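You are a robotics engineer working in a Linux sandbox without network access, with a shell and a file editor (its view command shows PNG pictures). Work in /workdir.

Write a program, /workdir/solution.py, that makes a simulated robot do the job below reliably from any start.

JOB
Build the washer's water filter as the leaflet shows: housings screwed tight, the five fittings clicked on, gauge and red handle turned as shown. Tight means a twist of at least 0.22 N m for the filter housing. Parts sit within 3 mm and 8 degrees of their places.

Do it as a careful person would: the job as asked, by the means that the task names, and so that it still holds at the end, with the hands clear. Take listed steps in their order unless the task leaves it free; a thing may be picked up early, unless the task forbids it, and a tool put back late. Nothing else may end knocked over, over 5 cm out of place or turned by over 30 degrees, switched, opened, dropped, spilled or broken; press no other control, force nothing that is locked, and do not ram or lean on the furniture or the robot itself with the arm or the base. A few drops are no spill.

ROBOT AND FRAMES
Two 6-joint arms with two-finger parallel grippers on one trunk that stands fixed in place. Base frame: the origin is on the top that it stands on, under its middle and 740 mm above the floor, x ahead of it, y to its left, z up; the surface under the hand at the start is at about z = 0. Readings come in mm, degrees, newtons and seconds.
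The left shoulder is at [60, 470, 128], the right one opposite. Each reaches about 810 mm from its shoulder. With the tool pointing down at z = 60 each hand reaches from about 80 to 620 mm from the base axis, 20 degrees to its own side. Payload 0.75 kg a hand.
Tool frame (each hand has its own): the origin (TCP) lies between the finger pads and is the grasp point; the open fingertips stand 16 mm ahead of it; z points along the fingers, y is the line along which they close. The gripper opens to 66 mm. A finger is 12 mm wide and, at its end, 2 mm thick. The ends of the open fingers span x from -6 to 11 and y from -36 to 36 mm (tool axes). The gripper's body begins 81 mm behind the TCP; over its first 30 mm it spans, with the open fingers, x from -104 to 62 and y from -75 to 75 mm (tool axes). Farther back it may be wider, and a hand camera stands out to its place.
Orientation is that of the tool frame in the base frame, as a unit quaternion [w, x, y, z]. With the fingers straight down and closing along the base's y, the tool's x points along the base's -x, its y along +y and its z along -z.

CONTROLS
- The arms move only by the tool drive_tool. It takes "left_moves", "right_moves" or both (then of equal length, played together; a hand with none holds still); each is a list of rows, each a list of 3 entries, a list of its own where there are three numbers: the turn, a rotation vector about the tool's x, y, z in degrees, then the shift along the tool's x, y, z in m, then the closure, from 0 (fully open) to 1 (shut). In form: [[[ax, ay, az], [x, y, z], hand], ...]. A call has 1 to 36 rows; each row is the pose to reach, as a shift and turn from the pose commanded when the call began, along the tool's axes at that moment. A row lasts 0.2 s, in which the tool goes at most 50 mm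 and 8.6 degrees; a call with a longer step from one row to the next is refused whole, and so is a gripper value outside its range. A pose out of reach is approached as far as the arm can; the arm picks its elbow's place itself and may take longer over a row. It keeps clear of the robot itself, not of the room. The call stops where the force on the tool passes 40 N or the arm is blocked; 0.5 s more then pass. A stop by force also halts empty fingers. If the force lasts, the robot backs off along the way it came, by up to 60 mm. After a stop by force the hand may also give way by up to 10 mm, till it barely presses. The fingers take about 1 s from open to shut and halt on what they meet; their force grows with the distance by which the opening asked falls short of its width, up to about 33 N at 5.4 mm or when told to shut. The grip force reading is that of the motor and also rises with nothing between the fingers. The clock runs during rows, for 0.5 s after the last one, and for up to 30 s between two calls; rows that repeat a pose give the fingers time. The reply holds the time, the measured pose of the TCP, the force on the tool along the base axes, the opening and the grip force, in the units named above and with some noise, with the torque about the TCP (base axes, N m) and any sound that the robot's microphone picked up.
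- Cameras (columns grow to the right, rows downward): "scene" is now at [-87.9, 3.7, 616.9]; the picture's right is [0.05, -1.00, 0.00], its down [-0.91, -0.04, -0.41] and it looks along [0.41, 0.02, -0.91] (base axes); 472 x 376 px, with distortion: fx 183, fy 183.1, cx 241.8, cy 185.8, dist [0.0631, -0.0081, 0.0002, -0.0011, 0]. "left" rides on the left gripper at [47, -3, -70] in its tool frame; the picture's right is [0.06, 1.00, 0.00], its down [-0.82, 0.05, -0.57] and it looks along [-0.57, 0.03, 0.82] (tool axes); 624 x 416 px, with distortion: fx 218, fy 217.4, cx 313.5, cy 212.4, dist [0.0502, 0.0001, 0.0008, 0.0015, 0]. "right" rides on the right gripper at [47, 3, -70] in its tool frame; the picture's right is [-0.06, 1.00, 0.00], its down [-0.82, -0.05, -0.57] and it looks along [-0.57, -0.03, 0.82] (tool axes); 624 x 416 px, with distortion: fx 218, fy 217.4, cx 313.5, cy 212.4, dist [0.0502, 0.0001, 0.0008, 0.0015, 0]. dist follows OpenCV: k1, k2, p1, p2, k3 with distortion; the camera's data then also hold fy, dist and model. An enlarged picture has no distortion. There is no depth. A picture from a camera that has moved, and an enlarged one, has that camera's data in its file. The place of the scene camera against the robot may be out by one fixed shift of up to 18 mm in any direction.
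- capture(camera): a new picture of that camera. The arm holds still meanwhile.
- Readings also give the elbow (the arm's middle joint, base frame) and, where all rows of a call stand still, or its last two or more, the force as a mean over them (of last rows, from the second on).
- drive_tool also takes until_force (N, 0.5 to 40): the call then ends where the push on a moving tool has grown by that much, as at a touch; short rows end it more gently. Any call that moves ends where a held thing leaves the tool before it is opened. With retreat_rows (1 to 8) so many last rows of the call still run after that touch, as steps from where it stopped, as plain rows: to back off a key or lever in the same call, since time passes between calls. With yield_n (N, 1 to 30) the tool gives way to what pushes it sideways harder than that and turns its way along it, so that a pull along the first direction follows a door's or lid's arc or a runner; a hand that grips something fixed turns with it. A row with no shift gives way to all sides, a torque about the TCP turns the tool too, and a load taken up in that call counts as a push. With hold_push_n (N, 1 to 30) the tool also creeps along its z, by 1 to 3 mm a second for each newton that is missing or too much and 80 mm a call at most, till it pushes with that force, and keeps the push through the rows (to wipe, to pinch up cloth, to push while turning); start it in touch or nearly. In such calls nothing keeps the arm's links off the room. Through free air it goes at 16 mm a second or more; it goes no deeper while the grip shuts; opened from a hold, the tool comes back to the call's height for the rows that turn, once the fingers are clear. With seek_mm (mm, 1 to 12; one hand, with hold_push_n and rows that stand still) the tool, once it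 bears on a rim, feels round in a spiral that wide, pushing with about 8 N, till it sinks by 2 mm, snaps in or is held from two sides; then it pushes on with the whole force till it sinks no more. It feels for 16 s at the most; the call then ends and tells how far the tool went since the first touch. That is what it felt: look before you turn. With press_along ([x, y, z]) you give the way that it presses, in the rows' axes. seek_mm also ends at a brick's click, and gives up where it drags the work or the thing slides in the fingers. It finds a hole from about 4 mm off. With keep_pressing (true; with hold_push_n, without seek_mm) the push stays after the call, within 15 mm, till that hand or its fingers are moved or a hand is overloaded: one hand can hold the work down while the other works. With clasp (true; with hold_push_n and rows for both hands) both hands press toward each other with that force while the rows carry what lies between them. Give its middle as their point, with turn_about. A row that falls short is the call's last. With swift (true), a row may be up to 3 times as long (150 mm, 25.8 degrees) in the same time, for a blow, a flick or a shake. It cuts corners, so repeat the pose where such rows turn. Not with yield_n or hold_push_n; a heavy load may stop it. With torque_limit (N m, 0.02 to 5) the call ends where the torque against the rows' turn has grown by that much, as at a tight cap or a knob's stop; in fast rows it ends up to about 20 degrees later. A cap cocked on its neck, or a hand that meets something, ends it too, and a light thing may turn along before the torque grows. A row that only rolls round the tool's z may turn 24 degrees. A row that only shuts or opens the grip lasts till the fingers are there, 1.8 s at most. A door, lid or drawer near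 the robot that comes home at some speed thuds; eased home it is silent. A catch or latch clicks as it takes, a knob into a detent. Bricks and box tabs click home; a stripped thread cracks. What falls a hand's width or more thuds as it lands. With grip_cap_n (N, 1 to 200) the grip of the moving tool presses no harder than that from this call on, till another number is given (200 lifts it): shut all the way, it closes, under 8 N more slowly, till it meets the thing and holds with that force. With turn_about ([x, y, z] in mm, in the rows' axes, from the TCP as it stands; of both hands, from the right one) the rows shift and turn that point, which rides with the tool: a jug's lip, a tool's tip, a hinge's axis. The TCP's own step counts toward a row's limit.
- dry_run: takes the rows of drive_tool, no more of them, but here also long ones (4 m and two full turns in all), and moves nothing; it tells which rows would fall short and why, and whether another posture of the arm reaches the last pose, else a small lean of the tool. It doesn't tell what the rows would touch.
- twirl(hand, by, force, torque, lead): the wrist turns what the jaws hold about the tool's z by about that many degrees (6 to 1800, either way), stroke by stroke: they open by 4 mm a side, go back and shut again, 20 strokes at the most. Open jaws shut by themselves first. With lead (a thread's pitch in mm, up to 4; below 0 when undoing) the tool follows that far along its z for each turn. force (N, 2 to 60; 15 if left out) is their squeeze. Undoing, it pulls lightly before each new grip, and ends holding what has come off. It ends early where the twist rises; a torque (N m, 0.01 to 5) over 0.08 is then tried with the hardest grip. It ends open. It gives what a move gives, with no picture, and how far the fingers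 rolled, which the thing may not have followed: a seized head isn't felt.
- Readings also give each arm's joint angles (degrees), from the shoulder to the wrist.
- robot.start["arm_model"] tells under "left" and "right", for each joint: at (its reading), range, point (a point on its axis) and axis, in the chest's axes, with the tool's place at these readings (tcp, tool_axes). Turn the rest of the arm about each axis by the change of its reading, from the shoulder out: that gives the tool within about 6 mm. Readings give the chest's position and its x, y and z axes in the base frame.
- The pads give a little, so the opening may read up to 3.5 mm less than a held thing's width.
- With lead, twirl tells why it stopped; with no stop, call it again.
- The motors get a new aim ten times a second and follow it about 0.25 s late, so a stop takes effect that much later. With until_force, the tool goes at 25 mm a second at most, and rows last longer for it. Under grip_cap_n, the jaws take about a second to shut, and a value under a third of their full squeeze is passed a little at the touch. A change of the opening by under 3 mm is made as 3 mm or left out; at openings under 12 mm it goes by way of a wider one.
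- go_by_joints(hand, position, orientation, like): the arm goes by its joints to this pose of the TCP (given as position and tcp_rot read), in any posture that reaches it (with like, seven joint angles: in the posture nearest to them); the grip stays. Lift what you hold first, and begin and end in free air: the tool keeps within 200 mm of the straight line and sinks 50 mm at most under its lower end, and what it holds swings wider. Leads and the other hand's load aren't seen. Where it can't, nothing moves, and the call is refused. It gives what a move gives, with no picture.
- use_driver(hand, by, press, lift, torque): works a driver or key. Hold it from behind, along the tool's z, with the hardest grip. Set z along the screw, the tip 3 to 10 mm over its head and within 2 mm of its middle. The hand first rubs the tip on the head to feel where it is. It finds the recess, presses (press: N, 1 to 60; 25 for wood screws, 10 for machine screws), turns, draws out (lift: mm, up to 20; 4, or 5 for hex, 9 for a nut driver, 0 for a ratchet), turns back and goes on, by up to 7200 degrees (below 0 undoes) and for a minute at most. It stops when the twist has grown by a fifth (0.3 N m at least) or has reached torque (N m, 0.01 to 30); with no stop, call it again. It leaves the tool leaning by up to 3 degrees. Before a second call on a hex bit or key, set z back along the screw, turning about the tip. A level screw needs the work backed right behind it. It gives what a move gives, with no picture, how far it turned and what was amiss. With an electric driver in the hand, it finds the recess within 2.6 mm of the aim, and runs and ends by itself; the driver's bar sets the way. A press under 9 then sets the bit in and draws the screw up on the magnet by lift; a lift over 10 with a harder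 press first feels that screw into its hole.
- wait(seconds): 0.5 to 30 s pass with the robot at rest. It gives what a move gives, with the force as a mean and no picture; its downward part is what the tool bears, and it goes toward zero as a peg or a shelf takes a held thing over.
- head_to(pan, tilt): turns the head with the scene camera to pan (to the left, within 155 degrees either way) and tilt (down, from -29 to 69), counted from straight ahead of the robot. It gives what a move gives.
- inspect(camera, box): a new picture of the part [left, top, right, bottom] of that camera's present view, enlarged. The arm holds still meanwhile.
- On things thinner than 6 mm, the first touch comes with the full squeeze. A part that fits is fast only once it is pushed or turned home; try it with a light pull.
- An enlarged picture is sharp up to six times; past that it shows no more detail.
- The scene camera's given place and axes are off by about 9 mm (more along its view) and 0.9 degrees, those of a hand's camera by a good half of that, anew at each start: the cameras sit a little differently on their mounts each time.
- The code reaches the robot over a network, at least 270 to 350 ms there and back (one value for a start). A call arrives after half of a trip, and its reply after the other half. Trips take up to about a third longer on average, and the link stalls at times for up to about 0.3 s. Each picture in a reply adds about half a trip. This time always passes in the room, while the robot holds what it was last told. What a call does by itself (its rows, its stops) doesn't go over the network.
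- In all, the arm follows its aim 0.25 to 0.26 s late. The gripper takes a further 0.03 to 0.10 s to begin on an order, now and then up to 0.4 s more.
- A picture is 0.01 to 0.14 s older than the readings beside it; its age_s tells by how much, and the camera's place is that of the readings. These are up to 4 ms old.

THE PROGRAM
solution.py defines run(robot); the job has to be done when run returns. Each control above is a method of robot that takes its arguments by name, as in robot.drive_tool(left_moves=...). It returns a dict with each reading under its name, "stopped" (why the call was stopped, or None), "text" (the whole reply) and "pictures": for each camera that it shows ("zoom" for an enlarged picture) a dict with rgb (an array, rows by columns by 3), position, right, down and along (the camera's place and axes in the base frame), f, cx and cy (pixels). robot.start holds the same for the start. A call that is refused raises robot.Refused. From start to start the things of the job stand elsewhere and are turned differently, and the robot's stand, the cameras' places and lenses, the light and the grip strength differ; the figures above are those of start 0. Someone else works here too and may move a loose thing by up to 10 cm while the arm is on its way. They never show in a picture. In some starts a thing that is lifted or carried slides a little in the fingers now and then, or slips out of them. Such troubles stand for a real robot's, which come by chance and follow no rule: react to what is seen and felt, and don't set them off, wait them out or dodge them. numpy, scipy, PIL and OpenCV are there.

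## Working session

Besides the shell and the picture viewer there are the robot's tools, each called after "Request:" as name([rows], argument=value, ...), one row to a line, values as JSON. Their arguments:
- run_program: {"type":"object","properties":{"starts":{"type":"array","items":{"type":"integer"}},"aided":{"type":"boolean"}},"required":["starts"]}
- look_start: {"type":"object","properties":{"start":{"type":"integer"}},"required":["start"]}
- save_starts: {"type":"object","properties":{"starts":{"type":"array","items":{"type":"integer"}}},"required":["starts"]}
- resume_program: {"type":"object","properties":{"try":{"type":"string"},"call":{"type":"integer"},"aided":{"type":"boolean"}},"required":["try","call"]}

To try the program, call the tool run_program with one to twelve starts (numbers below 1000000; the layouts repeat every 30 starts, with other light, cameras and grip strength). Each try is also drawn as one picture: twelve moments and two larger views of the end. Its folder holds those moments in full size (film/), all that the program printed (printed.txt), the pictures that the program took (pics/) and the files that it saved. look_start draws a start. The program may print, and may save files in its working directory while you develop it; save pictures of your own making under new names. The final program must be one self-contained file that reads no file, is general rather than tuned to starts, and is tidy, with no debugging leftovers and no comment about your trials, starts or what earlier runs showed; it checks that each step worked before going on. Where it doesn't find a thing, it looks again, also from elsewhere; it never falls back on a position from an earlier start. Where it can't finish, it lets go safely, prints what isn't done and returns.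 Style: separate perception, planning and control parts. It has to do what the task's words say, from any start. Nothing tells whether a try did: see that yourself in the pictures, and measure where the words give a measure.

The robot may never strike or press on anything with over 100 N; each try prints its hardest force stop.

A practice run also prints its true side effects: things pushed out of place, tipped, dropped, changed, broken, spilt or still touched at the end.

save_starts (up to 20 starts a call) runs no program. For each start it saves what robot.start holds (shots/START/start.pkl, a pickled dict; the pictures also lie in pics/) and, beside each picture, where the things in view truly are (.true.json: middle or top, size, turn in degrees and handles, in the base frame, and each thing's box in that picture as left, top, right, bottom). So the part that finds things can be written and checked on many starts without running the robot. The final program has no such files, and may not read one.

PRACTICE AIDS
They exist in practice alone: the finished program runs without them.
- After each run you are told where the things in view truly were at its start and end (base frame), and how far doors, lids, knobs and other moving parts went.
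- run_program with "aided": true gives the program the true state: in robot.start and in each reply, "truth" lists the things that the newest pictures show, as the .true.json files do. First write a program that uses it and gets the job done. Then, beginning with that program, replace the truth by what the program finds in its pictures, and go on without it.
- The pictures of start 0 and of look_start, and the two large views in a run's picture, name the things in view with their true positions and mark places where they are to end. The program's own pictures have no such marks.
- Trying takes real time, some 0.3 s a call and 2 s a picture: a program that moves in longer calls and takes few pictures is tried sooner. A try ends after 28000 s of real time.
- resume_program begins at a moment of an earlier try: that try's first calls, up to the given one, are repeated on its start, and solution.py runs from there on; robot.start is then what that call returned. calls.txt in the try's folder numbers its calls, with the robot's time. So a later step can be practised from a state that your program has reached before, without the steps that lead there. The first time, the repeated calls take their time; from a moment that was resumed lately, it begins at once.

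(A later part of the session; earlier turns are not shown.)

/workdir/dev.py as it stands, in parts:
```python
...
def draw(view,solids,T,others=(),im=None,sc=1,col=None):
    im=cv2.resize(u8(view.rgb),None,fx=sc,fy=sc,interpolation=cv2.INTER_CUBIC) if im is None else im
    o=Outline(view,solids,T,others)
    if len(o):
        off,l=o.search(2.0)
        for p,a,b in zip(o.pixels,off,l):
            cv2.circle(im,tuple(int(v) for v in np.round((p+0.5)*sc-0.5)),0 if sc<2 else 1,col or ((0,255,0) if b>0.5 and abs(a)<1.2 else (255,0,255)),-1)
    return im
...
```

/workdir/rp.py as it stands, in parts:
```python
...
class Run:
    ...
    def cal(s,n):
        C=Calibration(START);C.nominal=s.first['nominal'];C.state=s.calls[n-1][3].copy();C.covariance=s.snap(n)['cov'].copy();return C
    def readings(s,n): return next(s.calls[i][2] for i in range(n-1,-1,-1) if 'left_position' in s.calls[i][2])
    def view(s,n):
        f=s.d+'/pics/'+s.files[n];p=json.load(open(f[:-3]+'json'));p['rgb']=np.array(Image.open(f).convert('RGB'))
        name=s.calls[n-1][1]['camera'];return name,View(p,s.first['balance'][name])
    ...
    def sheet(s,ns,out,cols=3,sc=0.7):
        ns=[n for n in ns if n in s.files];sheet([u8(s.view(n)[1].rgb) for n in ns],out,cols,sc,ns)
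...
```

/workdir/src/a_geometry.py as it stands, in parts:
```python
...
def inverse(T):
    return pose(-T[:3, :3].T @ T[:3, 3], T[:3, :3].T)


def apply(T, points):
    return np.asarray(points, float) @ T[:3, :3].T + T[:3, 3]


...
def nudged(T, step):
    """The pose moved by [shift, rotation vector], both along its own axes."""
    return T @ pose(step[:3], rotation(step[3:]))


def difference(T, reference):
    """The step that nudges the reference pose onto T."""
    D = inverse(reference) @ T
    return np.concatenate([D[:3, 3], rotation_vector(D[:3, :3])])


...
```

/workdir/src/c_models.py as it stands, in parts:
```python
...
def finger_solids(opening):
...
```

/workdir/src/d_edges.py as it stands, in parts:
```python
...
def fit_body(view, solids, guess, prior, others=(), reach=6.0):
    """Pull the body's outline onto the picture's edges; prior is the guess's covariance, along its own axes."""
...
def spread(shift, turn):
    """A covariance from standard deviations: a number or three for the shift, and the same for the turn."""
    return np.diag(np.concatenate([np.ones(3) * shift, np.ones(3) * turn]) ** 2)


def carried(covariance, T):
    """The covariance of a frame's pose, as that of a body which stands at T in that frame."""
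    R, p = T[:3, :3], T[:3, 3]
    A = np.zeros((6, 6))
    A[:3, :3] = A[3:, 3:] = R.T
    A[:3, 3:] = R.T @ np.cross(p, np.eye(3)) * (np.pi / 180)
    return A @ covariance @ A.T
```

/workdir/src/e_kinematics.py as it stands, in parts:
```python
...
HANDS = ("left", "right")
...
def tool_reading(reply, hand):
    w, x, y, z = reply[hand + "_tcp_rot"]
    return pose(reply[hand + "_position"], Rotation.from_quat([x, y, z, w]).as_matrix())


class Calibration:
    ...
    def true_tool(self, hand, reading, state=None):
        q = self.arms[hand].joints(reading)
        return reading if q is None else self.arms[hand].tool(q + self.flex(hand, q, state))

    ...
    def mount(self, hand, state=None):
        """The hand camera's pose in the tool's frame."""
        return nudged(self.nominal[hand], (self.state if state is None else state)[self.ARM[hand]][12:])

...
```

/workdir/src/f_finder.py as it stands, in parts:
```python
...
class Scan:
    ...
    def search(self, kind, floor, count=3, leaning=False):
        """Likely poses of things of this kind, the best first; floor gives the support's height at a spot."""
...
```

```bash
cd /workdir && ./lg 020_start9 745 800 "push|lowered" | cut -c1-140; echo; ./lg 020_start9 305 335 | cut -c1-140;  echo; ./lg 020_start6 815 832 | cut -c1-140; ./lg 020_start6 970 995 | cut -c1-140; ./lg 020_start6 1500 1530 | cut -c1-140; grep -h TROUBLE runs/020_start{12,3,4,5,10,11}/log.txt
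```

```text
 746     part [(499, 0.57, 0.65)] [-1.03 -0.77 -1.76  0.06  0.09  0.17] err [ 0.1  3.2 -1.1] tilt 0/0
 749     part [(491, 0.61, 0.65)] [-0.11 -0.22 -0.14 -0.05  0.07 -0.02] err [ 0.   3.  -1.3] tilt 0/0
 752   gripped F [-0.2, -0.7, 6.2] Tz 0.0 w 3.2 32.5
 754     held 0.94 194 [-0.3   0.84 -0.44 -0.48  0.28 -0.12] g [  3.82 -24.62  20.92]
 756     manifold left 0.77 83 px 4 [ 0.23  0.25 -0.69  0.13 -0.16  0.2 ]
 756     held 0.87 179 [-0.04 -0.04 -0.15 -0.21  0.31  0.  ] g [  3.82 -24.67  21.08]
 756     miss [-1.15  0.33 21.34 -0.14  0.54 -0.42]
 758     manifold left 0.7 79 px 3 [ 0.32  0.04 -0.2   0.02 -0.14  0.1 ]
 758     held 0.88 183 [-0.01 -0.02 -0.09 -0.04  0.05  0.  ] g [  3.82 -24.7   21.16]
 758     miss [-0.82  0.34  6.5  -0.26 -0.1  -0.21]
 760    !! drive_tool stopped in row 5 (left hand): the held thing left the tool; the commanded pose is now the measured one None
 760 TROUBLE stopped in row 5 (left hand): the held thing left the tool; the commanded pose is now the measured one
 765    MOVED sealing collar [328.0, 22.0, 53.0] tilt 23 by 143
 773     manifold scene 0.78 259 px 12 [-0.58  0.14  0.36  0.06  0.17  0.05]
 773     found collar 0 [297. 162.   6.] 883 0.72 0.93 err [-1.1  3.8  0.6] tilt 0/0
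 773 == collar (-88.0, 28.0) attempt 1
 773  move collar left lean 0 cost 6.0 -> None
 775     part [(497, 0.63, 0.68)] [ 0.57 -0.76 -1.44  0.03  0.09  0.1 ] err [-0.5  3.1 -0.9] tilt 0/0
 778     part [(524, 0.65, 0.71)] [ 0.09 -0.76 -0.11 -0.06  0.04 -0.03] err [-0.4  2.3 -1. ] tilt 0/0
 781   gripped F [2.8, -2.0, 8.3] Tz -0.02 w 3.2 32.8
 783     held 0.89 178 [-0.26  0.76 -0.5  -0.7   0.42 -0.1 ] g [  3.37 -24.65  19.54]
 785     manifold left 0.66 155 px 7 [ 0.27 -0.19 -0.43 -0.17 -0.04 -0.08]
 785     held 0.74 150 [ 0.03  0.02 -0.18  0.19  0.29  0.01] g [  3.36 -24.62  19.71]
 785     miss [ 0.14  0.59 19.31  0.2   0.08  0.04]
 787     manifold left 0.63 142 px 3 [ 0.12 -0.14 -0.25 -0.25 -0.02 -0.04]
 787     held 0.71 144 [ 0.01 -0.04 -0.12 -0.06  0.1   0.01] g [  3.33 -24.64  19.83]
 787     miss [ 0.1   0.03  7.08 -0.13 -0.01 -0.03]
 792     collar height 55.8 off [-0.49 -0.13] F [2.7, -3.2, 10.0] Tz -0.1 w 3.5 32.8
 796     manifold left 0.63 149 px 6 [ 0.22  0.12 -0.07  0.05 -0.13  0.08]
 796     seated 0.61 119 [-1.22 -0.46 23.7  -2.57  5.43 -0.05] TRUE xy [-0.1 -0.9] z [53.0, 71.0] yaw 30 tilt 9 mani [300.0, -68.0] -88.0

 310  move pressure gauge right lean 0 cost 3.9 -> None
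 312     part [(1293, 0.75, 0.53)] [-3.9   0.41  0.67 -0.1   0.05 -0.05] err [3.7 0.9 0.5] tilt 0/0
 315     part [(1195, 0.68, 0.28)] [ 0.01 -0.18 -0.35  0.02  0.03  0.  ] err [3.9 0.9 0.2] tilt 0/0
 315     searched 1195 0.68 0.28 [ 0.01 -0.18 -0.35  0.02  0.03  0.  ] err [3.9 0.9 0.2] tilt 0/0
 315 TROUBLE the pressure gauge is not where it was
 319    MOVED pressure gauge [263.0, -364.0, 17.0] tilt 0 by 999
 327     manifold scene 0.86 362 px 14 [-0.22  0.79  0.43  0.07  0.25  0.25]
 327     found pressure gauge 0 [ 266. -361.   17.] 1208 0.59 0.55 err [ 2.8  2.7 -0.1] tilt 0/0
 327 == pressure gauge (66.0, -36.0) attempt 1

 815  move collar left lean 0 cost 6.0 -> None
 817     part [(603, 0.69, 0.66)] [-3.04  2.1   1.27 -0.01  0.15  0.09] err [5.9 1.8 1.3] tilt 0/0
 820     part [(583, 0.71, 0.65)] [ 0.16 -0.48 -0.41  0.11  0.16  0.18] err [6.1 1.3 0.9] tilt 0/0
 823   gripped F [0.0, 0.5, 14.2] Tz -0.06 w 0.0 24.9
 824 TROUBLE the collar has slipped out of the fingers
 828    MOVED sealing collar [230.0, 364.0, 5.0] tilt 0 by 227
 970  move collar left lean 20 cost 10.7 -> 0
 972     part [(814, 0.62, 0.88)] [-0.74  4.44  0.36 -0.07  0.62  0.25] err [7.1 2.6 0.4] tilt 0/0
 975     part [(655, 0.6, 0.9)] [ 0.04 -0.03 -0.2   0.07  0.31 -0.01] err [7.1 2.6 0.2] tilt 0/0
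 979    !! drive_tool stopped in row 1 (left hand): the force on the tool passed its limit at 40 N (the readings are from after the stop); t
 979 TROUBLE stopped in row 1 (left hand): the force on the tool passed its limit at 40 N (the readings are from after the stop); the comman
 992     manifold scene 0.83 317 px 12 [ 1.16 -0.08  0.03 -0.    0.   -0.06]
 992     found collar 0 [236. 364.   5.] 834 0.63 0.92 err [ 5.8 -0.2 -0. ] tilt 0/0
 992 == collar (88.0, 28.0) attempt 1
1500     turned 1096.0 lag 0.1 off [ 1.42 -2.53 -1.41] F [4.4, -16.0, 14.8] Tz 0.13 w 52.8 33.3
1501     turned 1098.0 lag 0.5 off [ 1.32 -2.44 -1.39] F [0.1, -5.0, 5.8] Tz 0.18 w 52.8 33.3
1502     turned 1100.0 lag 0.9 off [ 1.32 -2.44 -1.39] F [1.8, -9.6, 11.8] Tz 0.29 w 52.8 32.7
1503     turned 1101.0 lag 1.4 off [ 1.22 -2.44 -1.39] F [1.7, -9.7, 11.1] Tz 0.35 w 52.8 32.8
1504     turned 1102.0 lag 1.6 off [ 1.21 -2.44 -1.49] F [2.6, -15.3, 15.0] Tz 0.48 w 52.8 33.1
1508     manifold left 0.88 66 px 6 [-0.1   1.06 -0.1   0.1  -0.07  0.13]
1508     seated 0.7 108 [-0.48  0.22  0.66 -0.1   0.19 -0.  ] TRUE xy [-0.6 -0.6] z [43.0, 136.0] yaw 88 tilt 0 mani [206.0, -45.0] -84.0
1508 == housing (0.0, 28.0) attempt 0
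1508  move housing left lean -65 cost 11.7 -> 0
1510    MOVED filter housing [320.0, 129.0, 27.0] tilt 90 by 96
1510     part [(-132, -0.02, 0.1), (105, 0.02, 0.3)] [ -5.28  -0.95 109.68  -0.03 173.89   0.06] err [ 40.4 -66.3  -0.7] tilt 90/89
1510     searched 105 0.02 0.3 [ -5.28  -0.95 109.68  -0.03 173.89   0.06] err [ 40.4 -66.3  -0.7] tilt 90/89
1510 TROUBLE the housing is not where it was
1522     manifold scene 0.74 136 px 12 [-0.25 -0.29  0.06  0.11  0.12  0.14]
1522     found housing 90 [325. 127.  27.] 4637 0.74 0.59 err [ 4.6 -2.4 -0.1] tilt 90/90
1522 == housing (0.0, 28.0) attempt 1
1526  move housing left lean -65 cost 12.6 -> 0
1528     part [(3800, 0.59, 0.72), (3331, 0.53, 0.39)] [ 0.04 -1.17  2.49 -0.49 -0.11  0.  ] err [ 3.4 -0.2 -0.8] tilt 90/89
 918 TROUBLE a pose is out of reach
1334 TROUBLE stopped in row 5 (right hand): the held thing left the tool; the commanded pose is now the measured one
1551 TROUBLE the manifold is not where it was
```

```bash
cd /workdir && awk '$1>=815 && $1<=828 || $1>=970 && $1<=982' runs/020_start6/log.txt | grep -v SHORT | cut -c1-170; ./lg 020_start6 992 1120 | grep -E "move|gripped|part" | cut -c1-140; cat > t6.py <<'E'
from rp import *
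R=Run('020_start6')
R.sheet([817,820,972,975],'v/a.png',2,1.0)
for n in list(range(819,826))+list(range(974,982)):
    r=R.readings(n);print(n,R.calls[n-1][0],r['left_position'],r['left_joint angles'],r['left_wrist_force'],r['left_width'])
E
python3 t6.py
```

```text
 815  move collar left lean 0 cost 6.0 -> None
 817     part [(603, 0.69, 0.66)] [-3.04  2.1   1.27 -0.01  0.15  0.09] err [5.9 1.8 1.3] tilt 0/0
 820     part [(583, 0.71, 0.65)] [ 0.16 -0.48 -0.41  0.11  0.16  0.18] err [6.1 1.3 0.9] tilt 0/0
 821       settle [-0.85  0.74 -0.2 ] [ 0.23  0.16 -0.2  -0.2   0.03 -0.01]
 823   gripped F [0.0, 0.5, 14.2] Tz -0.06 w 0.0 24.9
 824 TROUBLE the collar has slipped out of the fingers
 828    MOVED sealing collar [230.0, 364.0, 5.0] tilt 0 by 227
 970  move collar left lean 20 cost 10.7 -> 0
 972     part [(814, 0.62, 0.88)] [-0.74  4.44  0.36 -0.07  0.62  0.25] err [7.1 2.6 0.4] tilt 0/0
 975     part [(655, 0.6, 0.9)] [ 0.04 -0.03 -0.2   0.07  0.31 -0.01] err [7.1 2.6 0.2] tilt 0/0
 976       settle [-1.31 -1.19 -0.23] [-0.23 -0.13 -0.   -0.18 -0.17  0.32]
 977       settle [-0.68  1.23  0.43] [ 0.22  0.35 -0.28  0.04  0.04  0.16]
 979    !! drive_tool stopped in row 1 (left hand): the force on the tool passed its limit at 40 N (the readings are from after the stop); the commanded pose is now the m
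 979 TROUBLE stopped in row 1 (left hand): the force on the tool passed its limit at 40 N (the readings are from after the stop); the commanded pose is now the measured o
1075  move collar left lean 0 cost 11.6 -> 0
1077     part [(682, 0.79, 0.66)] [-0.86  1.17  1.51  0.1   0.12  0.19] err [5.  1.  1.5] tilt 0/0
1080     part [(669, 0.82, 0.69)] [ 0.08 -0.68 -0.47  0.13  0.19  0.27] err [5.1 0.3 1. ] tilt 0/0
1083   gripped F [0.0, -0.7, 11.8] Tz 0.0 w 3.2 33.5
1096     part [(598, 0.69, 0.57)] [-0.7   1.14  2.76  0.07  0.03 -0.01] err [1.5 0.2 2.1] tilt 0/0
1096  move collar right lean 0 cost 6.2 -> None
1101     part [(571, 0.63, 0.76)] [ 0.83  0.46 -2.14  0.01  0.    0.01] err [ 2.5  0.2 -0. ] tilt 0/0
1104     part [(543, 0.65, 0.78)] [-0.26  0.07 -0.24  0.09  0.04  0.  ] err [ 2.3  0.4 -0.3] tilt 0/0
1107   gripped F [0.6, 0.2, 8.3] Tz -0.01 w 3.2 32.4
819 drive_tool [245.4, 382.7, 39.9] [24.0, -15.5, 0.0, 145.7, 1.6, 50.3, -5.7] [1.1, -1.0, 6.0] 20.0
820 capture [245.4, 382.7, 39.9] [24.0, -15.5, 0.0, 145.7, 1.6, 50.3, -5.7] [1.1, -1.0, 6.0] 20.0
821 drive_tool [245.9, 382.6, 32.3] [23.9, -13.9, 0.0, 146.1, 1.8, 48.5, -5.6] [1.1, -0.6, 6.8] 20.0
822 drive_tool [246.7, 383.0, 25.9] [23.7, -12.7, 0.0, 146.6, 1.8, 46.7, -5.7] [0.3, -1.2, 6.0] 20.0
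823 drive_tool [247.4, 383.5, 25.9] [23.6, -12.7, 0.0, 146.7, 1.7, 46.6, -5.9] [0.0, 0.5, 14.2] 0.0
824 drive_tool [246.3, 382.6, 64.8] [23.9, -18.9, 0.0, 142.7, 1.6, 57.0, -5.8] [0.6, 0.4, -9.0] 0.0
825 drive_tool [247.3, 383.3, 114.1] [23.4, -24.4, 0.0, 136.3, 1.6, 68.9, -5.9] [1.1, -1.8, -8.1] 0.0
974 drive_tool [250.5, 347.2, 44.1] [15.7, -5.6, 0.0, 138.3, 22.6, 59.8, -132.2] [1.5, -1.0, 5.3] 20.0
975 capture [250.5, 347.2, 44.1] [15.7, -5.6, 0.0, 138.3, 22.6, 59.8, -132.2] [1.5, -1.0, 5.3] 20.0
976 drive_tool [251.1, 346.6, 36.3] [15.9, -3.9, 0.0, 138.4, 22.9, 58.6, -132.9] [1.2, -0.3, 4.9] 20.0
977 drive_tool [251.7, 349.0, 36.9] [15.4, -4.4, 0.0, 138.6, 22.8, 58.3, -132.8] [2.3, 0.8, 6.0] 20.0
978 drive_tool [252.0, 348.6, 29.4] [15.5, -3.1, 0.0, 139.1, 23.2, 56.7, -133.6] [2.2, 0.6, 5.4] 20.0
979 drive_tool [251.8, 347.7, 29.9] [15.7, -3.3, 0.0, 139.2, 23.3, 56.5, -133.3] [-0.9, 1.4, 2.7] 0.0
980 drive_tool [248.8, 349.6, 72.7] [15.6, -9.4, 0.0, 135.4, 20.8, 67.1, -128.7] [-1.3, -1.7, -7.9] 0.0
981 go_by_joints [249.0, 349.5, 73.1] [15.6, -9.5, 0.0, 135.3, 20.8, 67.2, -128.8] [4.2, -1.2, 1.1] 0.0
```

View /workdir/v/a.png

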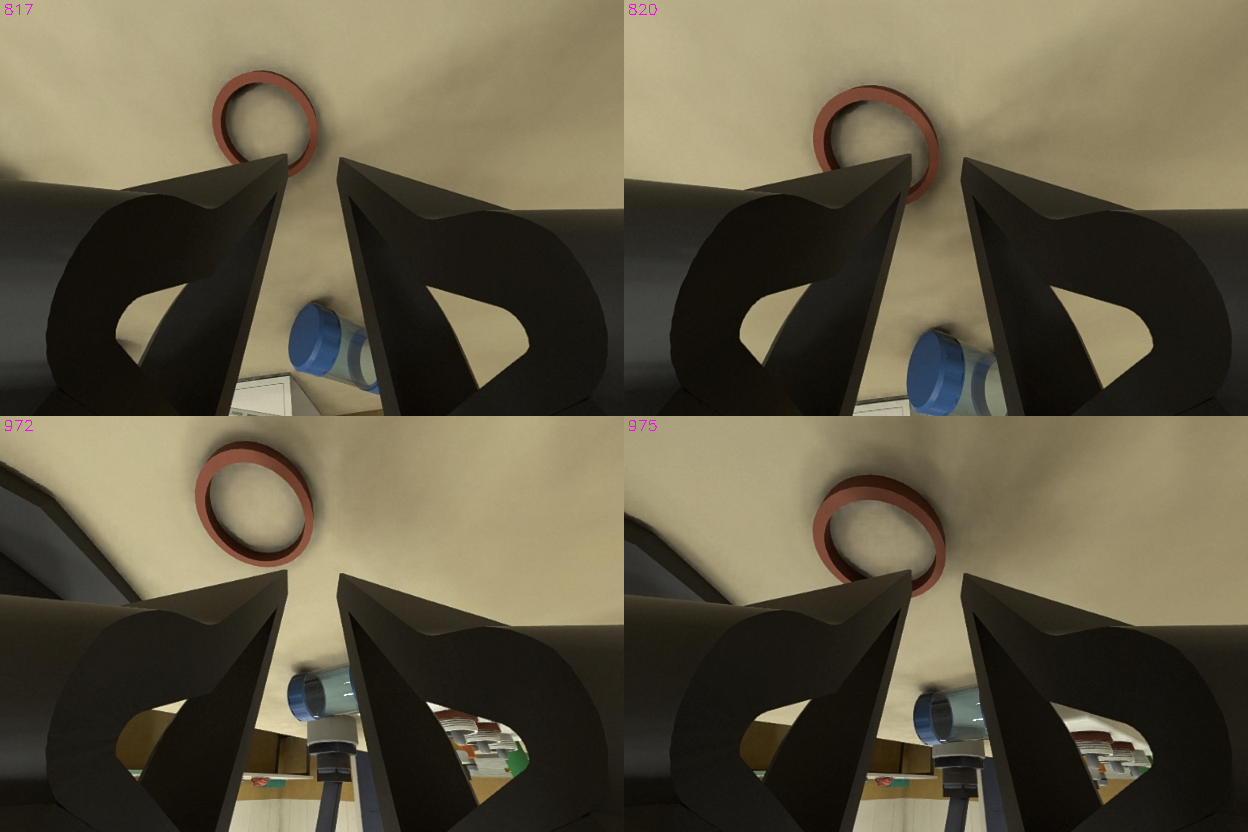

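```bash
cd /workdir && cat > t6.py <<'E'
import re,glob
from rp import *
for s in range(1,13):
    R=Run(f'020_start{s}')
    L=open(R.d+'/log.txt').read().split('\n')
    for i,l in enumerate(L):
        if ' move collar' in l:
            h=l.split()[3]
            j=next((j for j in range(i+1,len(L)) if 'gripped' in L[j] or 'TROUBLE' in L[j] or ' move ' in L[j]),None)
            if ' move ' in L[j]: continue
            n=int(L[j].split()[0]);r=R.readings(n);r0=R.readings(n-1)
            pl=[x for x in L[i:j] if '  part [' in x][-1];m=int(pl.split()[0]);C=R.cal(m)
            T=C.true_tool(h,tool_reading(r0,h));err=re.search(r'err \[(.*?)\]',pl).group(1).split()
            tip=apply(T,(3.6,0,16))[2]
            hl=L[j+1] if 'held' in L[j+1] else ''
            g=re.search(r'(\[.*?\]) g \[(.*?)\]',hl)
            print(s,n,h[0],'lean',l.split()[5],'elb %.0f'%r[h+'_joint angles'][3],'tip %.1f ringerr %s depth %.1f'%(tip,err[2],5+float(err[2])+4.35-tip),'Fz %.1f->%.1f'%(r0[h+'_wrist_force'][2],r[h+'_wrist_force'][2]),'w',r[h+'_width'],g and g.group(1)[1:-1].split()[1:4],g and g.group(2).split()[2])
E
python3 t6.py
```

```text
1 804 l lean 0 elb 121 tip 6.2 ringerr 0.8 depth 3.9 Fz 4.6->9.0 w 3.3 ['0.66', '-0.08', '0.28'] 19.61
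1 852 l lean 0 elb 154 tip 6.3 ringerr 0.6 depth 3.7 Fz 5.8->9.5 w 3.6 ['1.62', '-0.31', '-0.34'] 19.35
1 924 l lean 0 elb 140 tip 4.7 ringerr 1. depth 5.7 Fz 5.7->5.6 w 3.6 ['0.83', '-0.36', '-0.32'] 19.04
2 446 r lean 0 elb 48 tip 4.6 ringerr 1.3 depth 6.0 Fz 3.6->3.9 w 3.5 ['-0.07', '0.33', '-0.45'] 18.12
2 472 l lean 0 elb 122 tip 5.7 ringerr 0.2 depth 3.8 Fz 5.7->4.4 w 3.2 ['0.3', '0.06', '-0.39'] 19.87
2 603 l lean 0 elb 152 tip 3.8 ringerr 0.1 depth 5.7 Fz 6.9->11.4 w 3.5 ['0.72', '-0.08', '0.19'] 19.09
2 628 r lean 0 elb 114 tip 3.9 ringerr -0.5 depth 4.9 Fz 5.0->8.2 w 3.2 ['0.54', '-0.23', '0.34'] 19.35
3 794 l lean 0 elb 138 tip 4.4 ringerr -0.1 depth 4.8 Fz 6.3->6.3 w 3.0 ['0.25', '-0.27', '-0.58'] 18.96
3 814 l lean 0 elb 88 tip 5.8 ringerr 0.4 depth 3.9 Fz 4.2->6.3 w 3.6 ['0.79', '-0.23', '0.36'] 19.76
3 867 l lean 0 elb 154 tip 4.0 ringerr 0.3 depth 5.6 Fz 6.5->5.9 w 3.6 ['0.1', '-0.2', '0.54'] 18.16
4 1050 l lean 0 elb 138 tip 3.6 ringerr -0.4 depth 5.3 Fz 5.7->7.2 w 3.6 ['2.', '-0.4', '-0.1'] 19.28
4 1076 r lean 0 elb 80 tip 3.0 ringerr -1.3 depth 5.1 Fz 4.5->9.0 w 3.3 ['0.4', '-0.01', '0.54'] 18.24
4 1105 l lean 0 elb 130 tip 3.8 ringerr -0.2 depth 5.4 Fz 4.6->8.3 w 3.3 ['2.04', '-0.46', '0.21'] 18.4
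5 682 l lean 0 elb 149 tip 3.5 ringerr 0.2 depth 6.1 Fz 6.3->5.6 w 3.6 ['2.54', '-0.16', '0.35'] 18.6
5 705 r lean 0 elb 47 tip 6.4 ringerr 0.7 depth 3.7 Fz 4.4->7.7 w 3.3 ['-0.43', '-0.44', '-0.07'] 20.3
5 728 l lean 0 elb 121 tip 4.7 ringerr 0.4 depth 5.0 Fz 3.4->9.0 w 3.3 ['0.99', '-0.76', '-0.05'] 19.94
6 759 l lean 0 elb 132 tip 4.4 ringerr 0.1 depth 5.0 Fz 5.7->7.2 w 3.2 ['1.21', '-0.46', '0.58'] 19.75
6 823 l lean 0 elb 147 tip 6.0 ringerr 0.9 depth 4.2 Fz 6.0->14.2 w 0.0 None None
6 874 l lean 0 elb 151 tip 7.8 ringerr 3.4 depth 4.9 Fz 6.2->10.8 w 3.2 ['2.38', '-0.68', '0.22'] 19.53
6 979 l lean 20 elb 139 tip 6.3 ringerr 0.2 depth 3.2 Fz 5.4->2.7 w 0.0 None None
6 1083 l lean 0 elb 148 tip 5.6 ringerr 1. depth 4.7 Fz 6.3->11.8 w 3.2 ['1.21', '-0.26', '0.76'] 19.63
6 1107 r lean 0 elb 117 tip 4.9 ringerr -0.3 depth 4.2 Fz 4.9->8.3 w 3.2 ['0.61', '-0.27', '0.64'] 20.36
7 520 l lean 0 elb 131 tip 4.7 ringerr -1.3 depth 3.3 Fz 16.9->18.9 w 3.4 ['-1.47', '0.06', '-0.05'] 21.46
7 555 l lean 0 elb 118 tip 4.2 ringerr -1.8 depth 3.3 Fz 13.6->14.7 w 3.5 ['2.23', '0.42', '-0.32'] 21.04
7 663 l lean 0 elb 147 tip 3.2 ringerr -2.8 depth 3.3 Fz 22.4->19.1 w 3.7 ['-1.52', '0.06', '-0.77'] 21.38
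7 688 r lean 0 elb 113 tip 3.8 ringerr -0. depth 5.6 Fz 4.1->7.0 w 3.6 ['-0.58', '-0.35', '0.36'] 18.63
8 528 l lean 0 elb 65 tip 6.3 ringerr 0.2 depth 3.3 Fz 5.0->4.3 w 3.6 ['0.89', '0.19', '-1.19'] 18.43
8 550 l lean 0 elb 123 tip 6.3 ringerr 1.1 depth 4.1 Fz 6.1->6.8 w 3.0 ['1.88', '0.11', '0.41'] 19.43
8 604 l lean 0 elb 101 tip 5.8 ringerr 1. depth 4.6 Fz 4.9->4.5 w 3.1 ['1.06', '-0.17', '-0.42'] 19.49
8 646 r lean 0 elb 48 tip 6.1 ringerr 0.7 depth 4.0 Fz 3.3->7.5 w 3.3 ['-0.81', '-0.02', '0.01'] 19.94
9 752 l lean 0 elb 52 tip 4.6 ringerr -1.3 depth 3.4 Fz 4.1->6.2 w 3.2 ['0.84', '-0.44', '-0.48'] 20.92
9 781 l lean 0 elb 109 tip 3.5 ringerr -1. depth 4.9 Fz 4.8->8.3 w 3.2 ['0.76', '-0.5', '-0.7'] 19.54
9 1006 l lean 0 elb 139 tip 2.6 ringerr -1.7 depth 5.1 Fz 5.8->8.6 w 3.5 ['0.46', '-0.65', '-0.66'] 19.37
10 1007 l lean 0 elb 148 tip 4.7 ringerr -0. depth 4.7 Fz 6.6->10.8 w 3.4 ['0.41', '-0.01', '-0.16'] 19.86
10 1059 l lean 0 elb 153 tip 4.5 ringerr -0.1 depth 4.8 Fz 7.7->11.0 w 3.6 ['0.15', '0.1', '0.56'] 18.79
10 1100 l lean 0 elb 132 tip 6.0 ringerr 1. depth 4.4 Fz 5.4->10.3 w 3.4 ['0.86', '-0.24', '-0.56'] 19.73
11 682 l lean 0 elb 127 tip 4.3 ringerr -0.2 depth 4.9 Fz 5.4->3.0 w 3.2 ['0.12', '-0.42', '-0.49'] 18.71
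11 702 l lean 0 elb 98 tip 5.3 ringerr 0. depth 4.0 Fz 5.0->7.0 w 3.4 ['-0.63', '-0.51', '-0.27'] 20.4
11 753 l lean 20 elb 122 tip 4.9 ringerr -0.5 depth 3.9 Fz 5.3->3.5 w 3.6 ['-0.52', '0.68', '0.49'] 18.6
11 779 r lean 0 elb 116 tip 4.0 ringerr -0.9 depth 4.5 Fz 4.0->4.2 w 3.6 ['-0.72', '0.1', '0.53'] 18.45
12 884 l lean 0 elb 72 tip 8.3 ringerr 1.9 depth 2.9 Fz 4.2->9.1 w 3.5 ['0.44', '-0.25', '-0.42'] 20.06
12 906 l lean 0 elb 95 tip 7.8 ringerr 2.4 depth 3.9 Fz 3.7->7.5 w 3.5 ['0.83', '-0.44', '-0.26'] 20.3
12 978 l lean 0 elb 114 tip 6.9 ringerr 1.9 depth 4.4 Fz 5.7->7.4 w 3.2 ['0.36', '0.', '0.77'] 19.59
12 1004 r lean 0 elb 102 tip 4.5 ringerr -0.8 depth 4.0 Fz 5.2->7.7 w 3.2 ['-0.13', '-0.43', '0.29'] 20.13
```

```bash
cd /workdir && grep -E "fingers (left|right)" runs/020_start*/log.txt | sed 's/runs.020_//;s/.log.txt//' | cut -c1-100; cat > t6.py <<'E'
import re,glob
from rp import *
for s in range(1,13):
    R=Run(f'020_start{s}')
    a=R.calls[max(R.files)-1][3]; ns=sorted(R.files);b=R.calls[ns[2]-1][3]
    print(s,'L',b[12:18],a[12:18],'R',b[30:36],a[30:36])
E
python3 t6.py
```

```text
start1:   3   fingers left 0.78 [-10.5    7.21   0.63  -0.07  -0.12   0.15]
start1:   6   fingers right 0.86 [ 5.4  -0.91 -7.36 -0.08  0.05 -0.06]
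start10:   3   fingers left 0.78 [-1.53 -2.68  0.77  0.27 -0.09  0.06]
start10:   7   fingers right 0.8 [ 2.39 -3.98 -0.94 -0.27  0.04 -0.45]
start11:   3   fingers left 0.33 [ 4.92 -1.38 -3.3  -0.19  0.02 -0.02]
start11:   6   fingers right 0.8 [ 3.08 -4.29 -6.37 -0.18  0.01  0.14]
start12:   3   fingers left 0.67 [-2.24  2.75  6.18  0.55 -0.35 -0.01]
start12:   6   fingers right 0.59 [-4.6  -0.69  5.48 -0.15  0.49  0.  ]
start2:   3   fingers left 0.82 [-3.42 -0.69  0.61 -0.23  0.23 -0.02]
start2:   6   fingers right 0.87 [-1.87  2.79 -7.82 -0.08 -0.77 -0.82]
start3:   3   fingers left 0.81 [  2.84   0.98 -11.38   0.34   0.42   0.24]
start3:   7   fingers right 0.69 [-1.53  3.73  1.24 -0.38  0.31  0.41]
start4:   3   fingers left 0.93 [ 1.19  2.05 -0.92  0.39  0.13  0.22]
start4:   6   fingers right 0.61 [-6.76  0.95  4.8  -0.12 -0.15 -0.15]
start5:   3   fingers left 0.88 [ 2.72 -6.09 -3.97  0.06  0.35 -0.11]
start5:   6   fingers right 0.6 [-6.86  5.29  2.29 -0.91  0.12  0.06]
start6:   3   fingers left 0.49 [ 7.53 -1.95  0.45  0.52 -0.37 -0.13]
start6:   6   fingers right 0.63 [-3.98 -4.47  2.62  0.15 -0.22  0.54]
start7:   3   fingers left 0.58 [-5.82  1.61  0.47 -0.05  0.64  1.41]
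start7:   6   fingers right 0.76 [-6.75 -4.46 -2.21  0.31 -0.12 -0.02]
start8:   3   fingers left 0.59 [ 6.57 -5.14 -2.29  0.31  0.34 -0.24]
start8:   6   fingers right 0.84 [ 3.3  -3.13 -9.96 -0.23 -0.22 -0.06]
start9:   3   fingers left 0.67 [-0.23  4.68  6.89 -0.15  0.34  0.23]
start9:   6   fingers right 0.82 [-4.88  1.72 -4.1   0.15 -0.33  0.14]
1 L [-6.56 -8.38 -6.76  0.11  0.01 -0.14] [-6.21 -8.05 -6.73  0.26  0.01 -0.13] R [ 1.35  0.06  9.06 -0.05 -0.08  0.  ] [0.48 0.16 8.9  0.09 0.12 0.04]
2 L [ 1.14 -2.68 -2.46 -0.19 -0.17 -0.12] [ 1.6  -2.43 -2.17 -0.29 -0.41 -0.17] R [-2.24 -4.85  5.43  0.68 -0.46  0.56] [-1.89 -4.97  5.2   0.81 -0.48  0.58]
3 L [-1.6  -4.84 10.84 -0.39  0.33 -0.01] [-1.02 -4.17 11.16 -0.35  0.28  0.01] R [-3.69 -0.8  -1.78 -0.3  -0.06 -0.52] [-3.81 -0.71 -1.94 -0.22  0.05 -0.49]
4 L [-2.67  0.14  1.35 -0.14  0.38  0.04] [-2.47  0.31  0.96  0.06  0.46  0.08] R [-1.13 -2.5  -7.75  0.12 -0.15  0.05] [-1.49 -1.8  -7.6   0.2  -0.03  0.05]
5 L [ 5.91 -0.22  5.   -0.31 -0.01  0.11] [ 6.88  0.02  4.94 -0.16 -0.11  0.11] R [-4.84 -4.28 -5.57 -0.17 -0.55 -0.54] [-5.5  -3.89 -5.63  0.09 -0.41 -0.54]
6 L [1.17 6.91 3.95 0.25 0.23 0.38] [-0.24  7.06  5.22  0.45  0.49  0.34] R [ 3.71 -1.65 -4.56  0.2   0.35 -0.34] [ 3.09 -1.11 -4.41  0.41  0.5  -0.33]
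7 L [-1.59 -5.26 -4.18 -0.55  0.37 -1.07] [-0.1  -4.27 -8.39 -0.1   0.85 -0.57] R [ 3.74 -6.78 -2.21  0.13  0.2   0.18] [ 3.6  -6.73 -2.42  0.29  0.26  0.19]
8 L [ 4.58  3.81  5.77 -0.33  0.09  0.35] [ 2.38  3.4   9.6  -0.59  0.19  0.13] R [ 3.6  -2.91  9.91  0.19 -0.19 -0.08] [ 3.89 -3.    9.88  0.29 -0.22 -0.07]
9 L [-4.62  3.1  -5.93 -0.29 -0.01 -0.27] [-4.54  3.16 -6.36 -0.19 -0.05 -0.27] R [-2.22 -5.77  0.64  0.31  0.16 -0.04] [-2.89 -5.21  0.63  0.49  0.33 -0.02]
10 L [ 2.44 -0.58 -1.39  0.06  0.22  0.11] [ 3.16 -0.16 -1.61  0.31  0.06  0.09] R [ 4.69  1.15  1.98 -0.05 -0.41  0.2 ] [ 4.67  1.66  1.94  0.08 -0.6   0.13]
11 L [0. 0. 0. 0. 0. 0.] [ 3.39  0.21 15.93  0.21 -0.17 -0.15] R [ 4.54 -1.36  6.82 -0.02 -0.05 -0.21] [ 4.54 -0.55  7.11  0.16  0.1  -0.17]
12 L [-3.15  1.99 -6.4   0.27  0.37  0.32] [-3.05  2.58 -6.54  0.55  0.49  0.36] R [ 0.52 -1.28 -7.16 -0.42 -0.08 -0.06] [-0.44 -1.06 -7.33 -0.42  0.09 -0.08]
```

```bash
cd /workdir && cat > t6.py <<'E'
from rp import *
ims=[]
for s,n,h in ((6,3,'left'),(7,3,'left'),(11,3,'left'),(8,3,'left'),(5,6,'right'),(4,3,'left')):
    R=Run(f'020_start{s}');name,V=R.view(n);C=R.cal(n+3 if n+3 in R.files else sorted(R.files)[2])
    w=R.readings(n)[h+'_width'];solids=finger_solids(w)
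    T=inverse(C.mount(h)) if s!=11 else inverse(R.cal(max(R.files)).mount(h))
    im=draw(V,solids,T,sc=1.5);ims.append(im[150:])
sheet(ims,'v/a.png',2,1)
E
python3 t6.py
```

```text
(no output)
```

View /workdir/v/a.png

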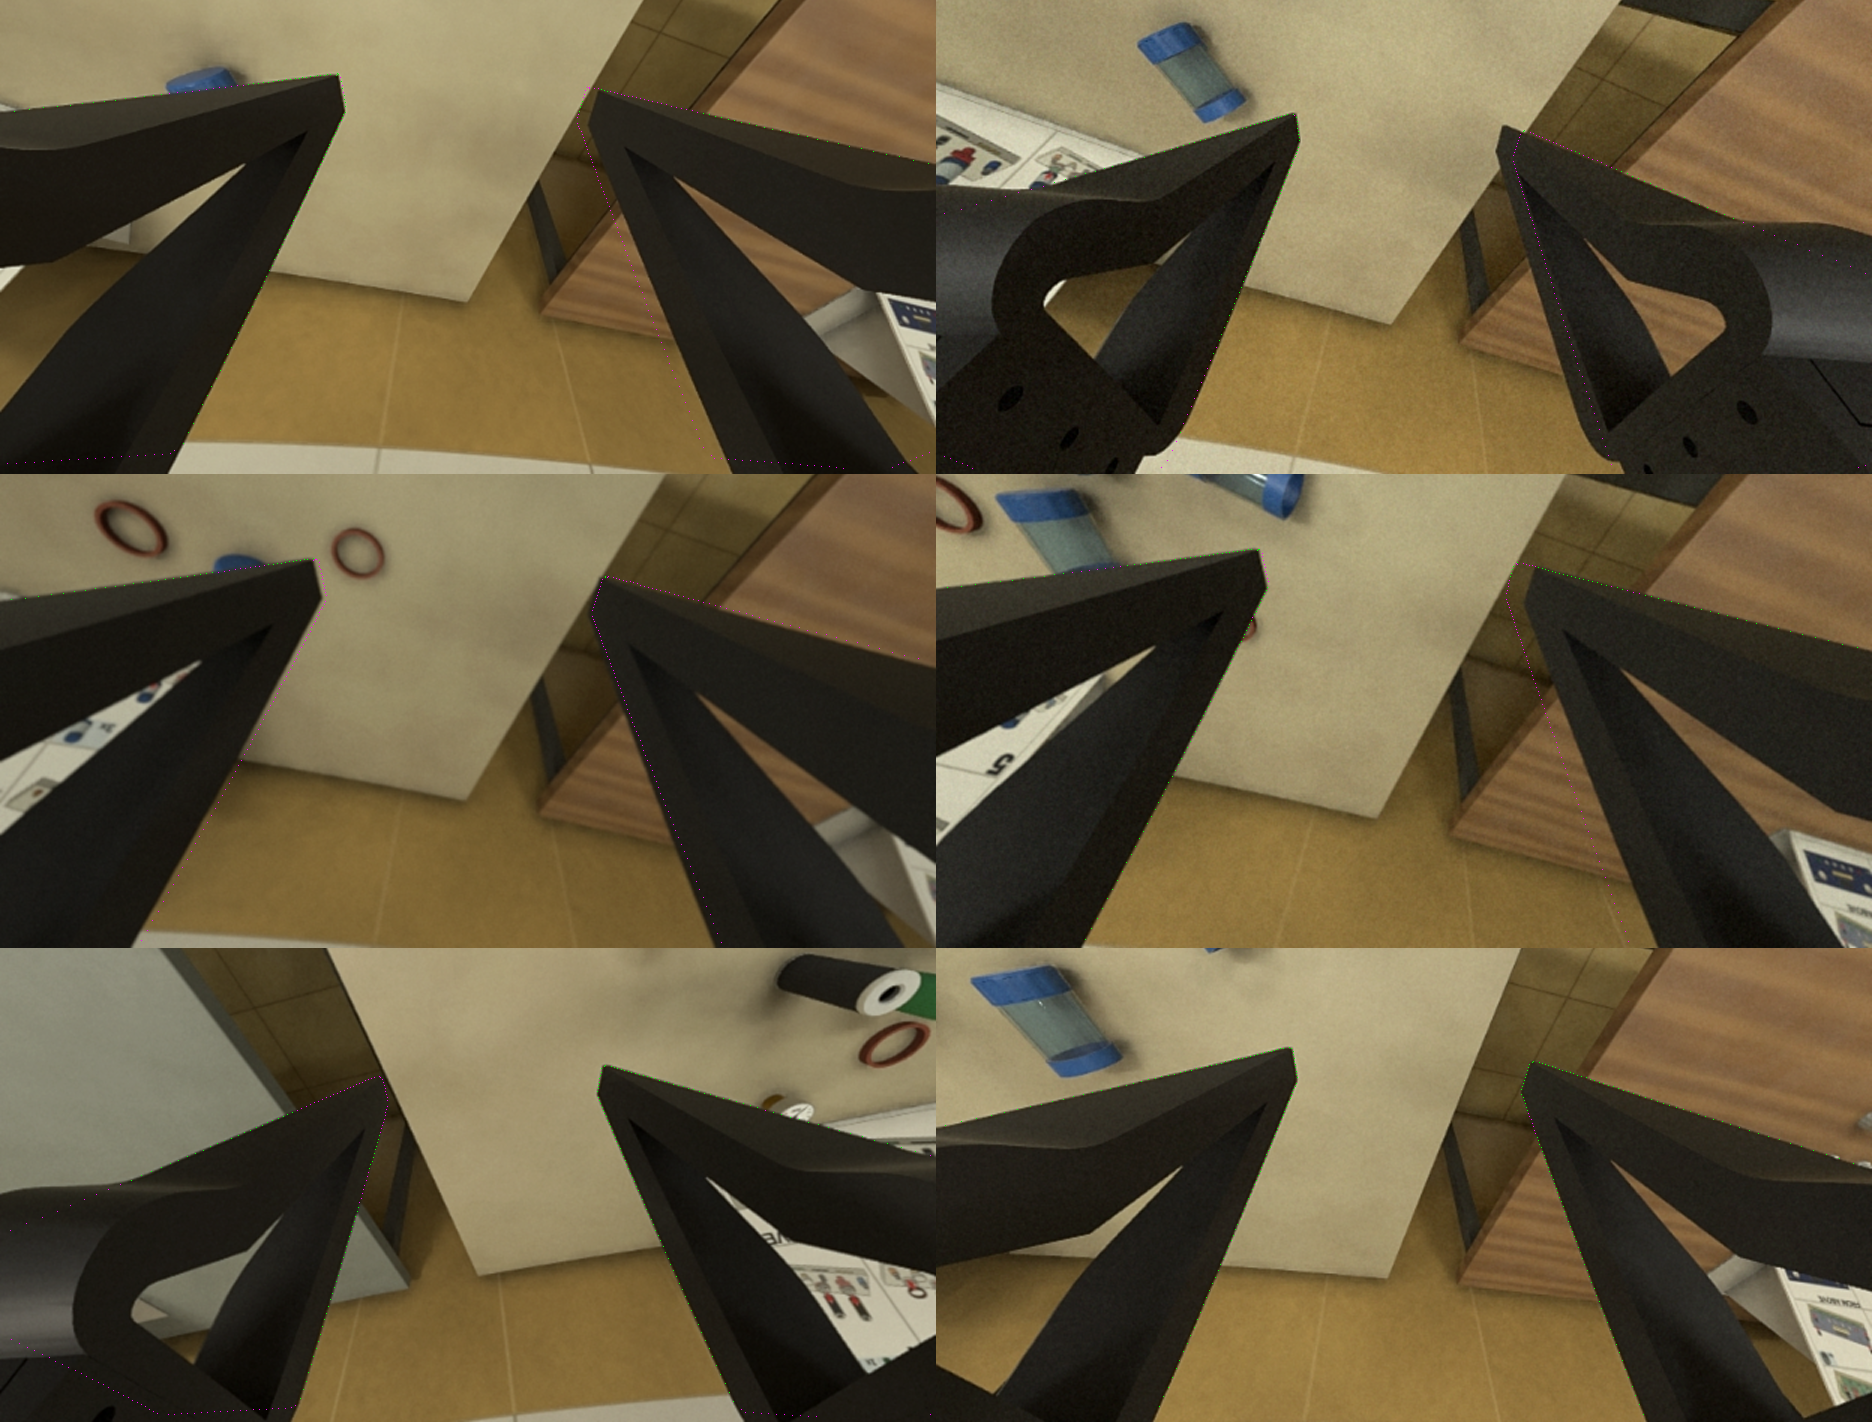

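```bash
cd /workdir && cat > t6.py <<'E'
from rp import *
import sys
from multiprocessing import Pool
def job(s):
    R=Run(f'020_start{s}');out=[]
    for h in HANDS:
        ns=[n for n in sorted(R.files) if R.calls[n-1][1]['camera']==h][:7]
        nominal=R.first['nominal'][h];rows=[]
        for n in ns:
            name,V=R.view(n);solids=finger_solids(R.readings(n)[h+'_width'])
            doubt=carried(spread((4,4,4),0.5),inverse(nominal))
            fits=[fit_body(V,solids,inverse(nudged(nominal,[0,0,z,0,0,0])),doubt,reach=24) for z in range(-16,17,4)]
            f=max(fits,key=lambda f:f.score)
            d=difference(inverse(f.pose),nominal)
            tip=apply(f.pose,(3.6,0,16))
            rows.append((f.score,*tip,*d[3:]))
        rows=np.array(rows);med=np.median(rows[1:],0)
        out.append(f'{s} {h[0]} score {rows[:,0]} tipz-med {(rows[:,3]-med[3]).round(1)} xy sd {rows[1:,1:3].std(0)} rot sd {rows[1:,4:].std(0)} final {apply(inverse(R.cal(max(R.files)).mount(h)),(3.6,0,16))-med[1:4]}')
    return '\n'.join(out)
with Pool(2) as p:
    for o in p.imap(job,range(1,13)): print(o)
E
time python3 t6.py
```

```text
1 l score [0.78 0.81 0.87 0.8  0.84 0.88 0.8 ] tipz-med [ 0.   0.  -0.1  0.  -0.   0.  -0. ] xy sd [0.02 0.03] rot sd [0.03 0.03 0.02] final [-0.41 -0.09 -0.05]
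1 r score [0.86 0.76 0.94 0.94 0.82 1.   0.69] tipz-med [ 0.1 -0.  -0.1 -0.   0.   0.   0. ] xy sd [0.02 0.02] rot sd [0.01 0.06 0.01] final [0.62 0.04 0.3 ]
2 l score [0.82 0.91 0.87 0.89 0.79 0.95 0.84] tipz-med [ 0.1  0.  -0.  -0.   0.1 -0.   0. ] xy sd [0.01 0.01] rot sd [0.03 0.03 0.01] final [-0.08 -0.47 -0.18]
2 r score [0.87 0.9  0.88 0.94 0.85 0.94 0.88] tipz-med [ 0.  -0.  -0.   0.  -0.1  0.   0. ] xy sd [0.01 0.01] rot sd [0.02 0.02 0.01] final [-0.29  0.17  0.16]
3 l score [0.81 0.88 0.91 0.83 0.94 0.92 0.86] tipz-med [ 0. -0. -0.  0. -0.  0.  0.] xy sd [0.02 0.02] rot sd [0.02 0.04 0.01] final [-0.47 -0.58 -0.19]
3 r score [0.7  0.71 0.68 0.73 0.68 0.74 0.63] tipz-med [-10.2  -0.  -11.    0.  -10.1   0.    0. ] xy sd [1.98 1.44] rot sd [0.08 0.63 0.65] final [-0.09  0.06  0.19]
4 l score [0.93 0.78 0.99 0.87 0.83 0.84 0.92] tipz-med [ 0.1  0.  -0.   0.  -0.  -0.   0.1] xy sd [0.01 0.02] rot sd [0.03 0.02 0.01] final [-0.37  0.13  0.52]
4 r score [0.61 0.59 0.63 0.62 0.59 0.61 0.63] tipz-med [  0.1  -0.   -0.    0.    0.1   0.  -10.5] xy sd [1.29 1.03] rot sd [0.16 0.28 0.45] final [ 0.19 -0.6  -0.12]
5 l score [0.88 0.87 0.89 0.85 0.93 0.99 0.87] tipz-med [ 0.   0.  -0.1  0.  -0.  -0.   0. ] xy sd [0.02 0.01] rot sd [0.02 0.02 0.01] final [-0.84 -0.    0.18]
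5 r score [0.69 0.64 0.7  0.69 0.64 0.67 0.69] tipz-med [-0.1  0.  -0.  -0.   0.  -0.   0. ] xy sd [0.01 0.02] rot sd [0.03 0.03 0.01] final [ 0.39  0.08 -0.04]
6 l score [0.82 0.79 0.93 0.93 0.88 0.97 0.79] tipz-med [ 0.  -0.1 -0.1  0.   0.  -0.   0.1] xy sd [0.01 0.02] rot sd [0.02 0.02 0.01] final [-0.55 -1.53  3.43]
6 r score [0.7  0.65 0.73 0.68 0.73 0.7  0.63] tipz-med [ 0.   0.1 -0.1 -0.  -0.   0.   0. ] xy sd [0.02 0.02] rot sd [0.04 0.02 0.01] final [ 0.35 -0.24 -0.09]
7 l score [0.6  0.67 0.63 0.61 0.62 0.67 0.56] tipz-med [ 5.2 -5.4 -5.2  5.2 -5.2  5.2  5.2] xy sd [2.16 1.37] rot sd [0.15 0.69 0.83] final [0.49 0.64 0.25]
7 r score [0.77 0.85 0.87 0.91 0.92 0.89 0.91] tipz-med [ 0.1  0.  -0.1 -0.  -0.   0.1  0. ] xy sd [0.02 0.01] rot sd [0.01 0.03 0.01] final [0.09 0.15 0.24]
8 l score [0.83 0.89 0.9  0.8  0.82 0.95 0.88] tipz-med [ 0.1 -0.  -0.   0.1  0.   0.  -0. ] xy sd [0.02 0.02] rot sd [0.04 0.03 0.02] final [-0.54 -2.42  3.18]
8 r score [0.84 0.97 0.91 0.87 0.86 1.   0.87] tipz-med [ 0.  0. -0.  0. -0. -0.  0.] xy sd [0.01 0.01] rot sd [0.01 0.03 0.01] final [-0.28  0.18  0.09]
9 l score [0.67 0.7  0.62 0.63 0.7  0.69 0.61] tipz-med [ 0.  -0.1 -9.3 -0.   0.   0.   0. ] xy sd [1.19 1.02] rot sd [0.03 0.34 0.31] final [-0.05  0.09  0.47]
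9 r score [0.82 0.95 0.9  0.87 0.9  0.99 0.91] tipz-med [ 0. -0. -0.  0. -0.  0.  0.] xy sd [0.01 0.01] rot sd [0.01 0.02 0.01] final [ 0.39 -0.35  0.03]
10 l score [0.78 0.68 0.84 0.82 0.75 0.72 0.84] tipz-med [ 0.  0. -0.  0. -0.  0. -0.] xy sd [0.01 0.01] rot sd [0.02 0.02 0.01] final [-0.46 -0.02  0.28]
10 r score [0.8  0.75 0.86 0.86 0.8  0.79 0.82] tipz-med [ 0. -0. -0.  0.  0. -0.  0.] xy sd [0.01 0.03] rot sd [0.03 0.03 0.01] final [ 0.35 -0.32  0.16]
11 l score [0.77 0.9  0.84 0.93 0.94 0.94 0.84] tipz-med [ 0.1  0.  -0.1  0.  -0.  -0.   0. ] xy sd [0.02 0.01] rot sd [0.03 0.02 0.01] final [ 0.96 -0.11  0.16]
11 r score [0.8  0.93 0.91 0.85 0.87 0.98 0.93] tipz-med [ 0.1  0.  -0.   0.1 -0.  -0.   0. ] xy sd [0.01 0.02] rot sd [0.02 0.03 0.01] final [-0.21 -0.58 -0.17]
12 l score [0.67 0.7  0.6  0.58 0.68 0.72 0.62] tipz-med [ 0.   0.  -0.  -9.7  0.   0.  -0.1] xy sd [1.15 1.01] rot sd [0.04 0.39 0.32] final [-0.38 -0.13  0.23]
12 r score [0.59 0.68 0.64 0.64 0.61 0.7  0.64] tipz-med [ 0.1 -0.  -0.   0.  -9.9  0.   0.1] xy sd [1.17 1.05] rot sd [0.05 0.41 0.41] final [ 0.7  -0.27  0.26]
real	0m26.990s
user	0m46.510s
sys	0m3.384s
```

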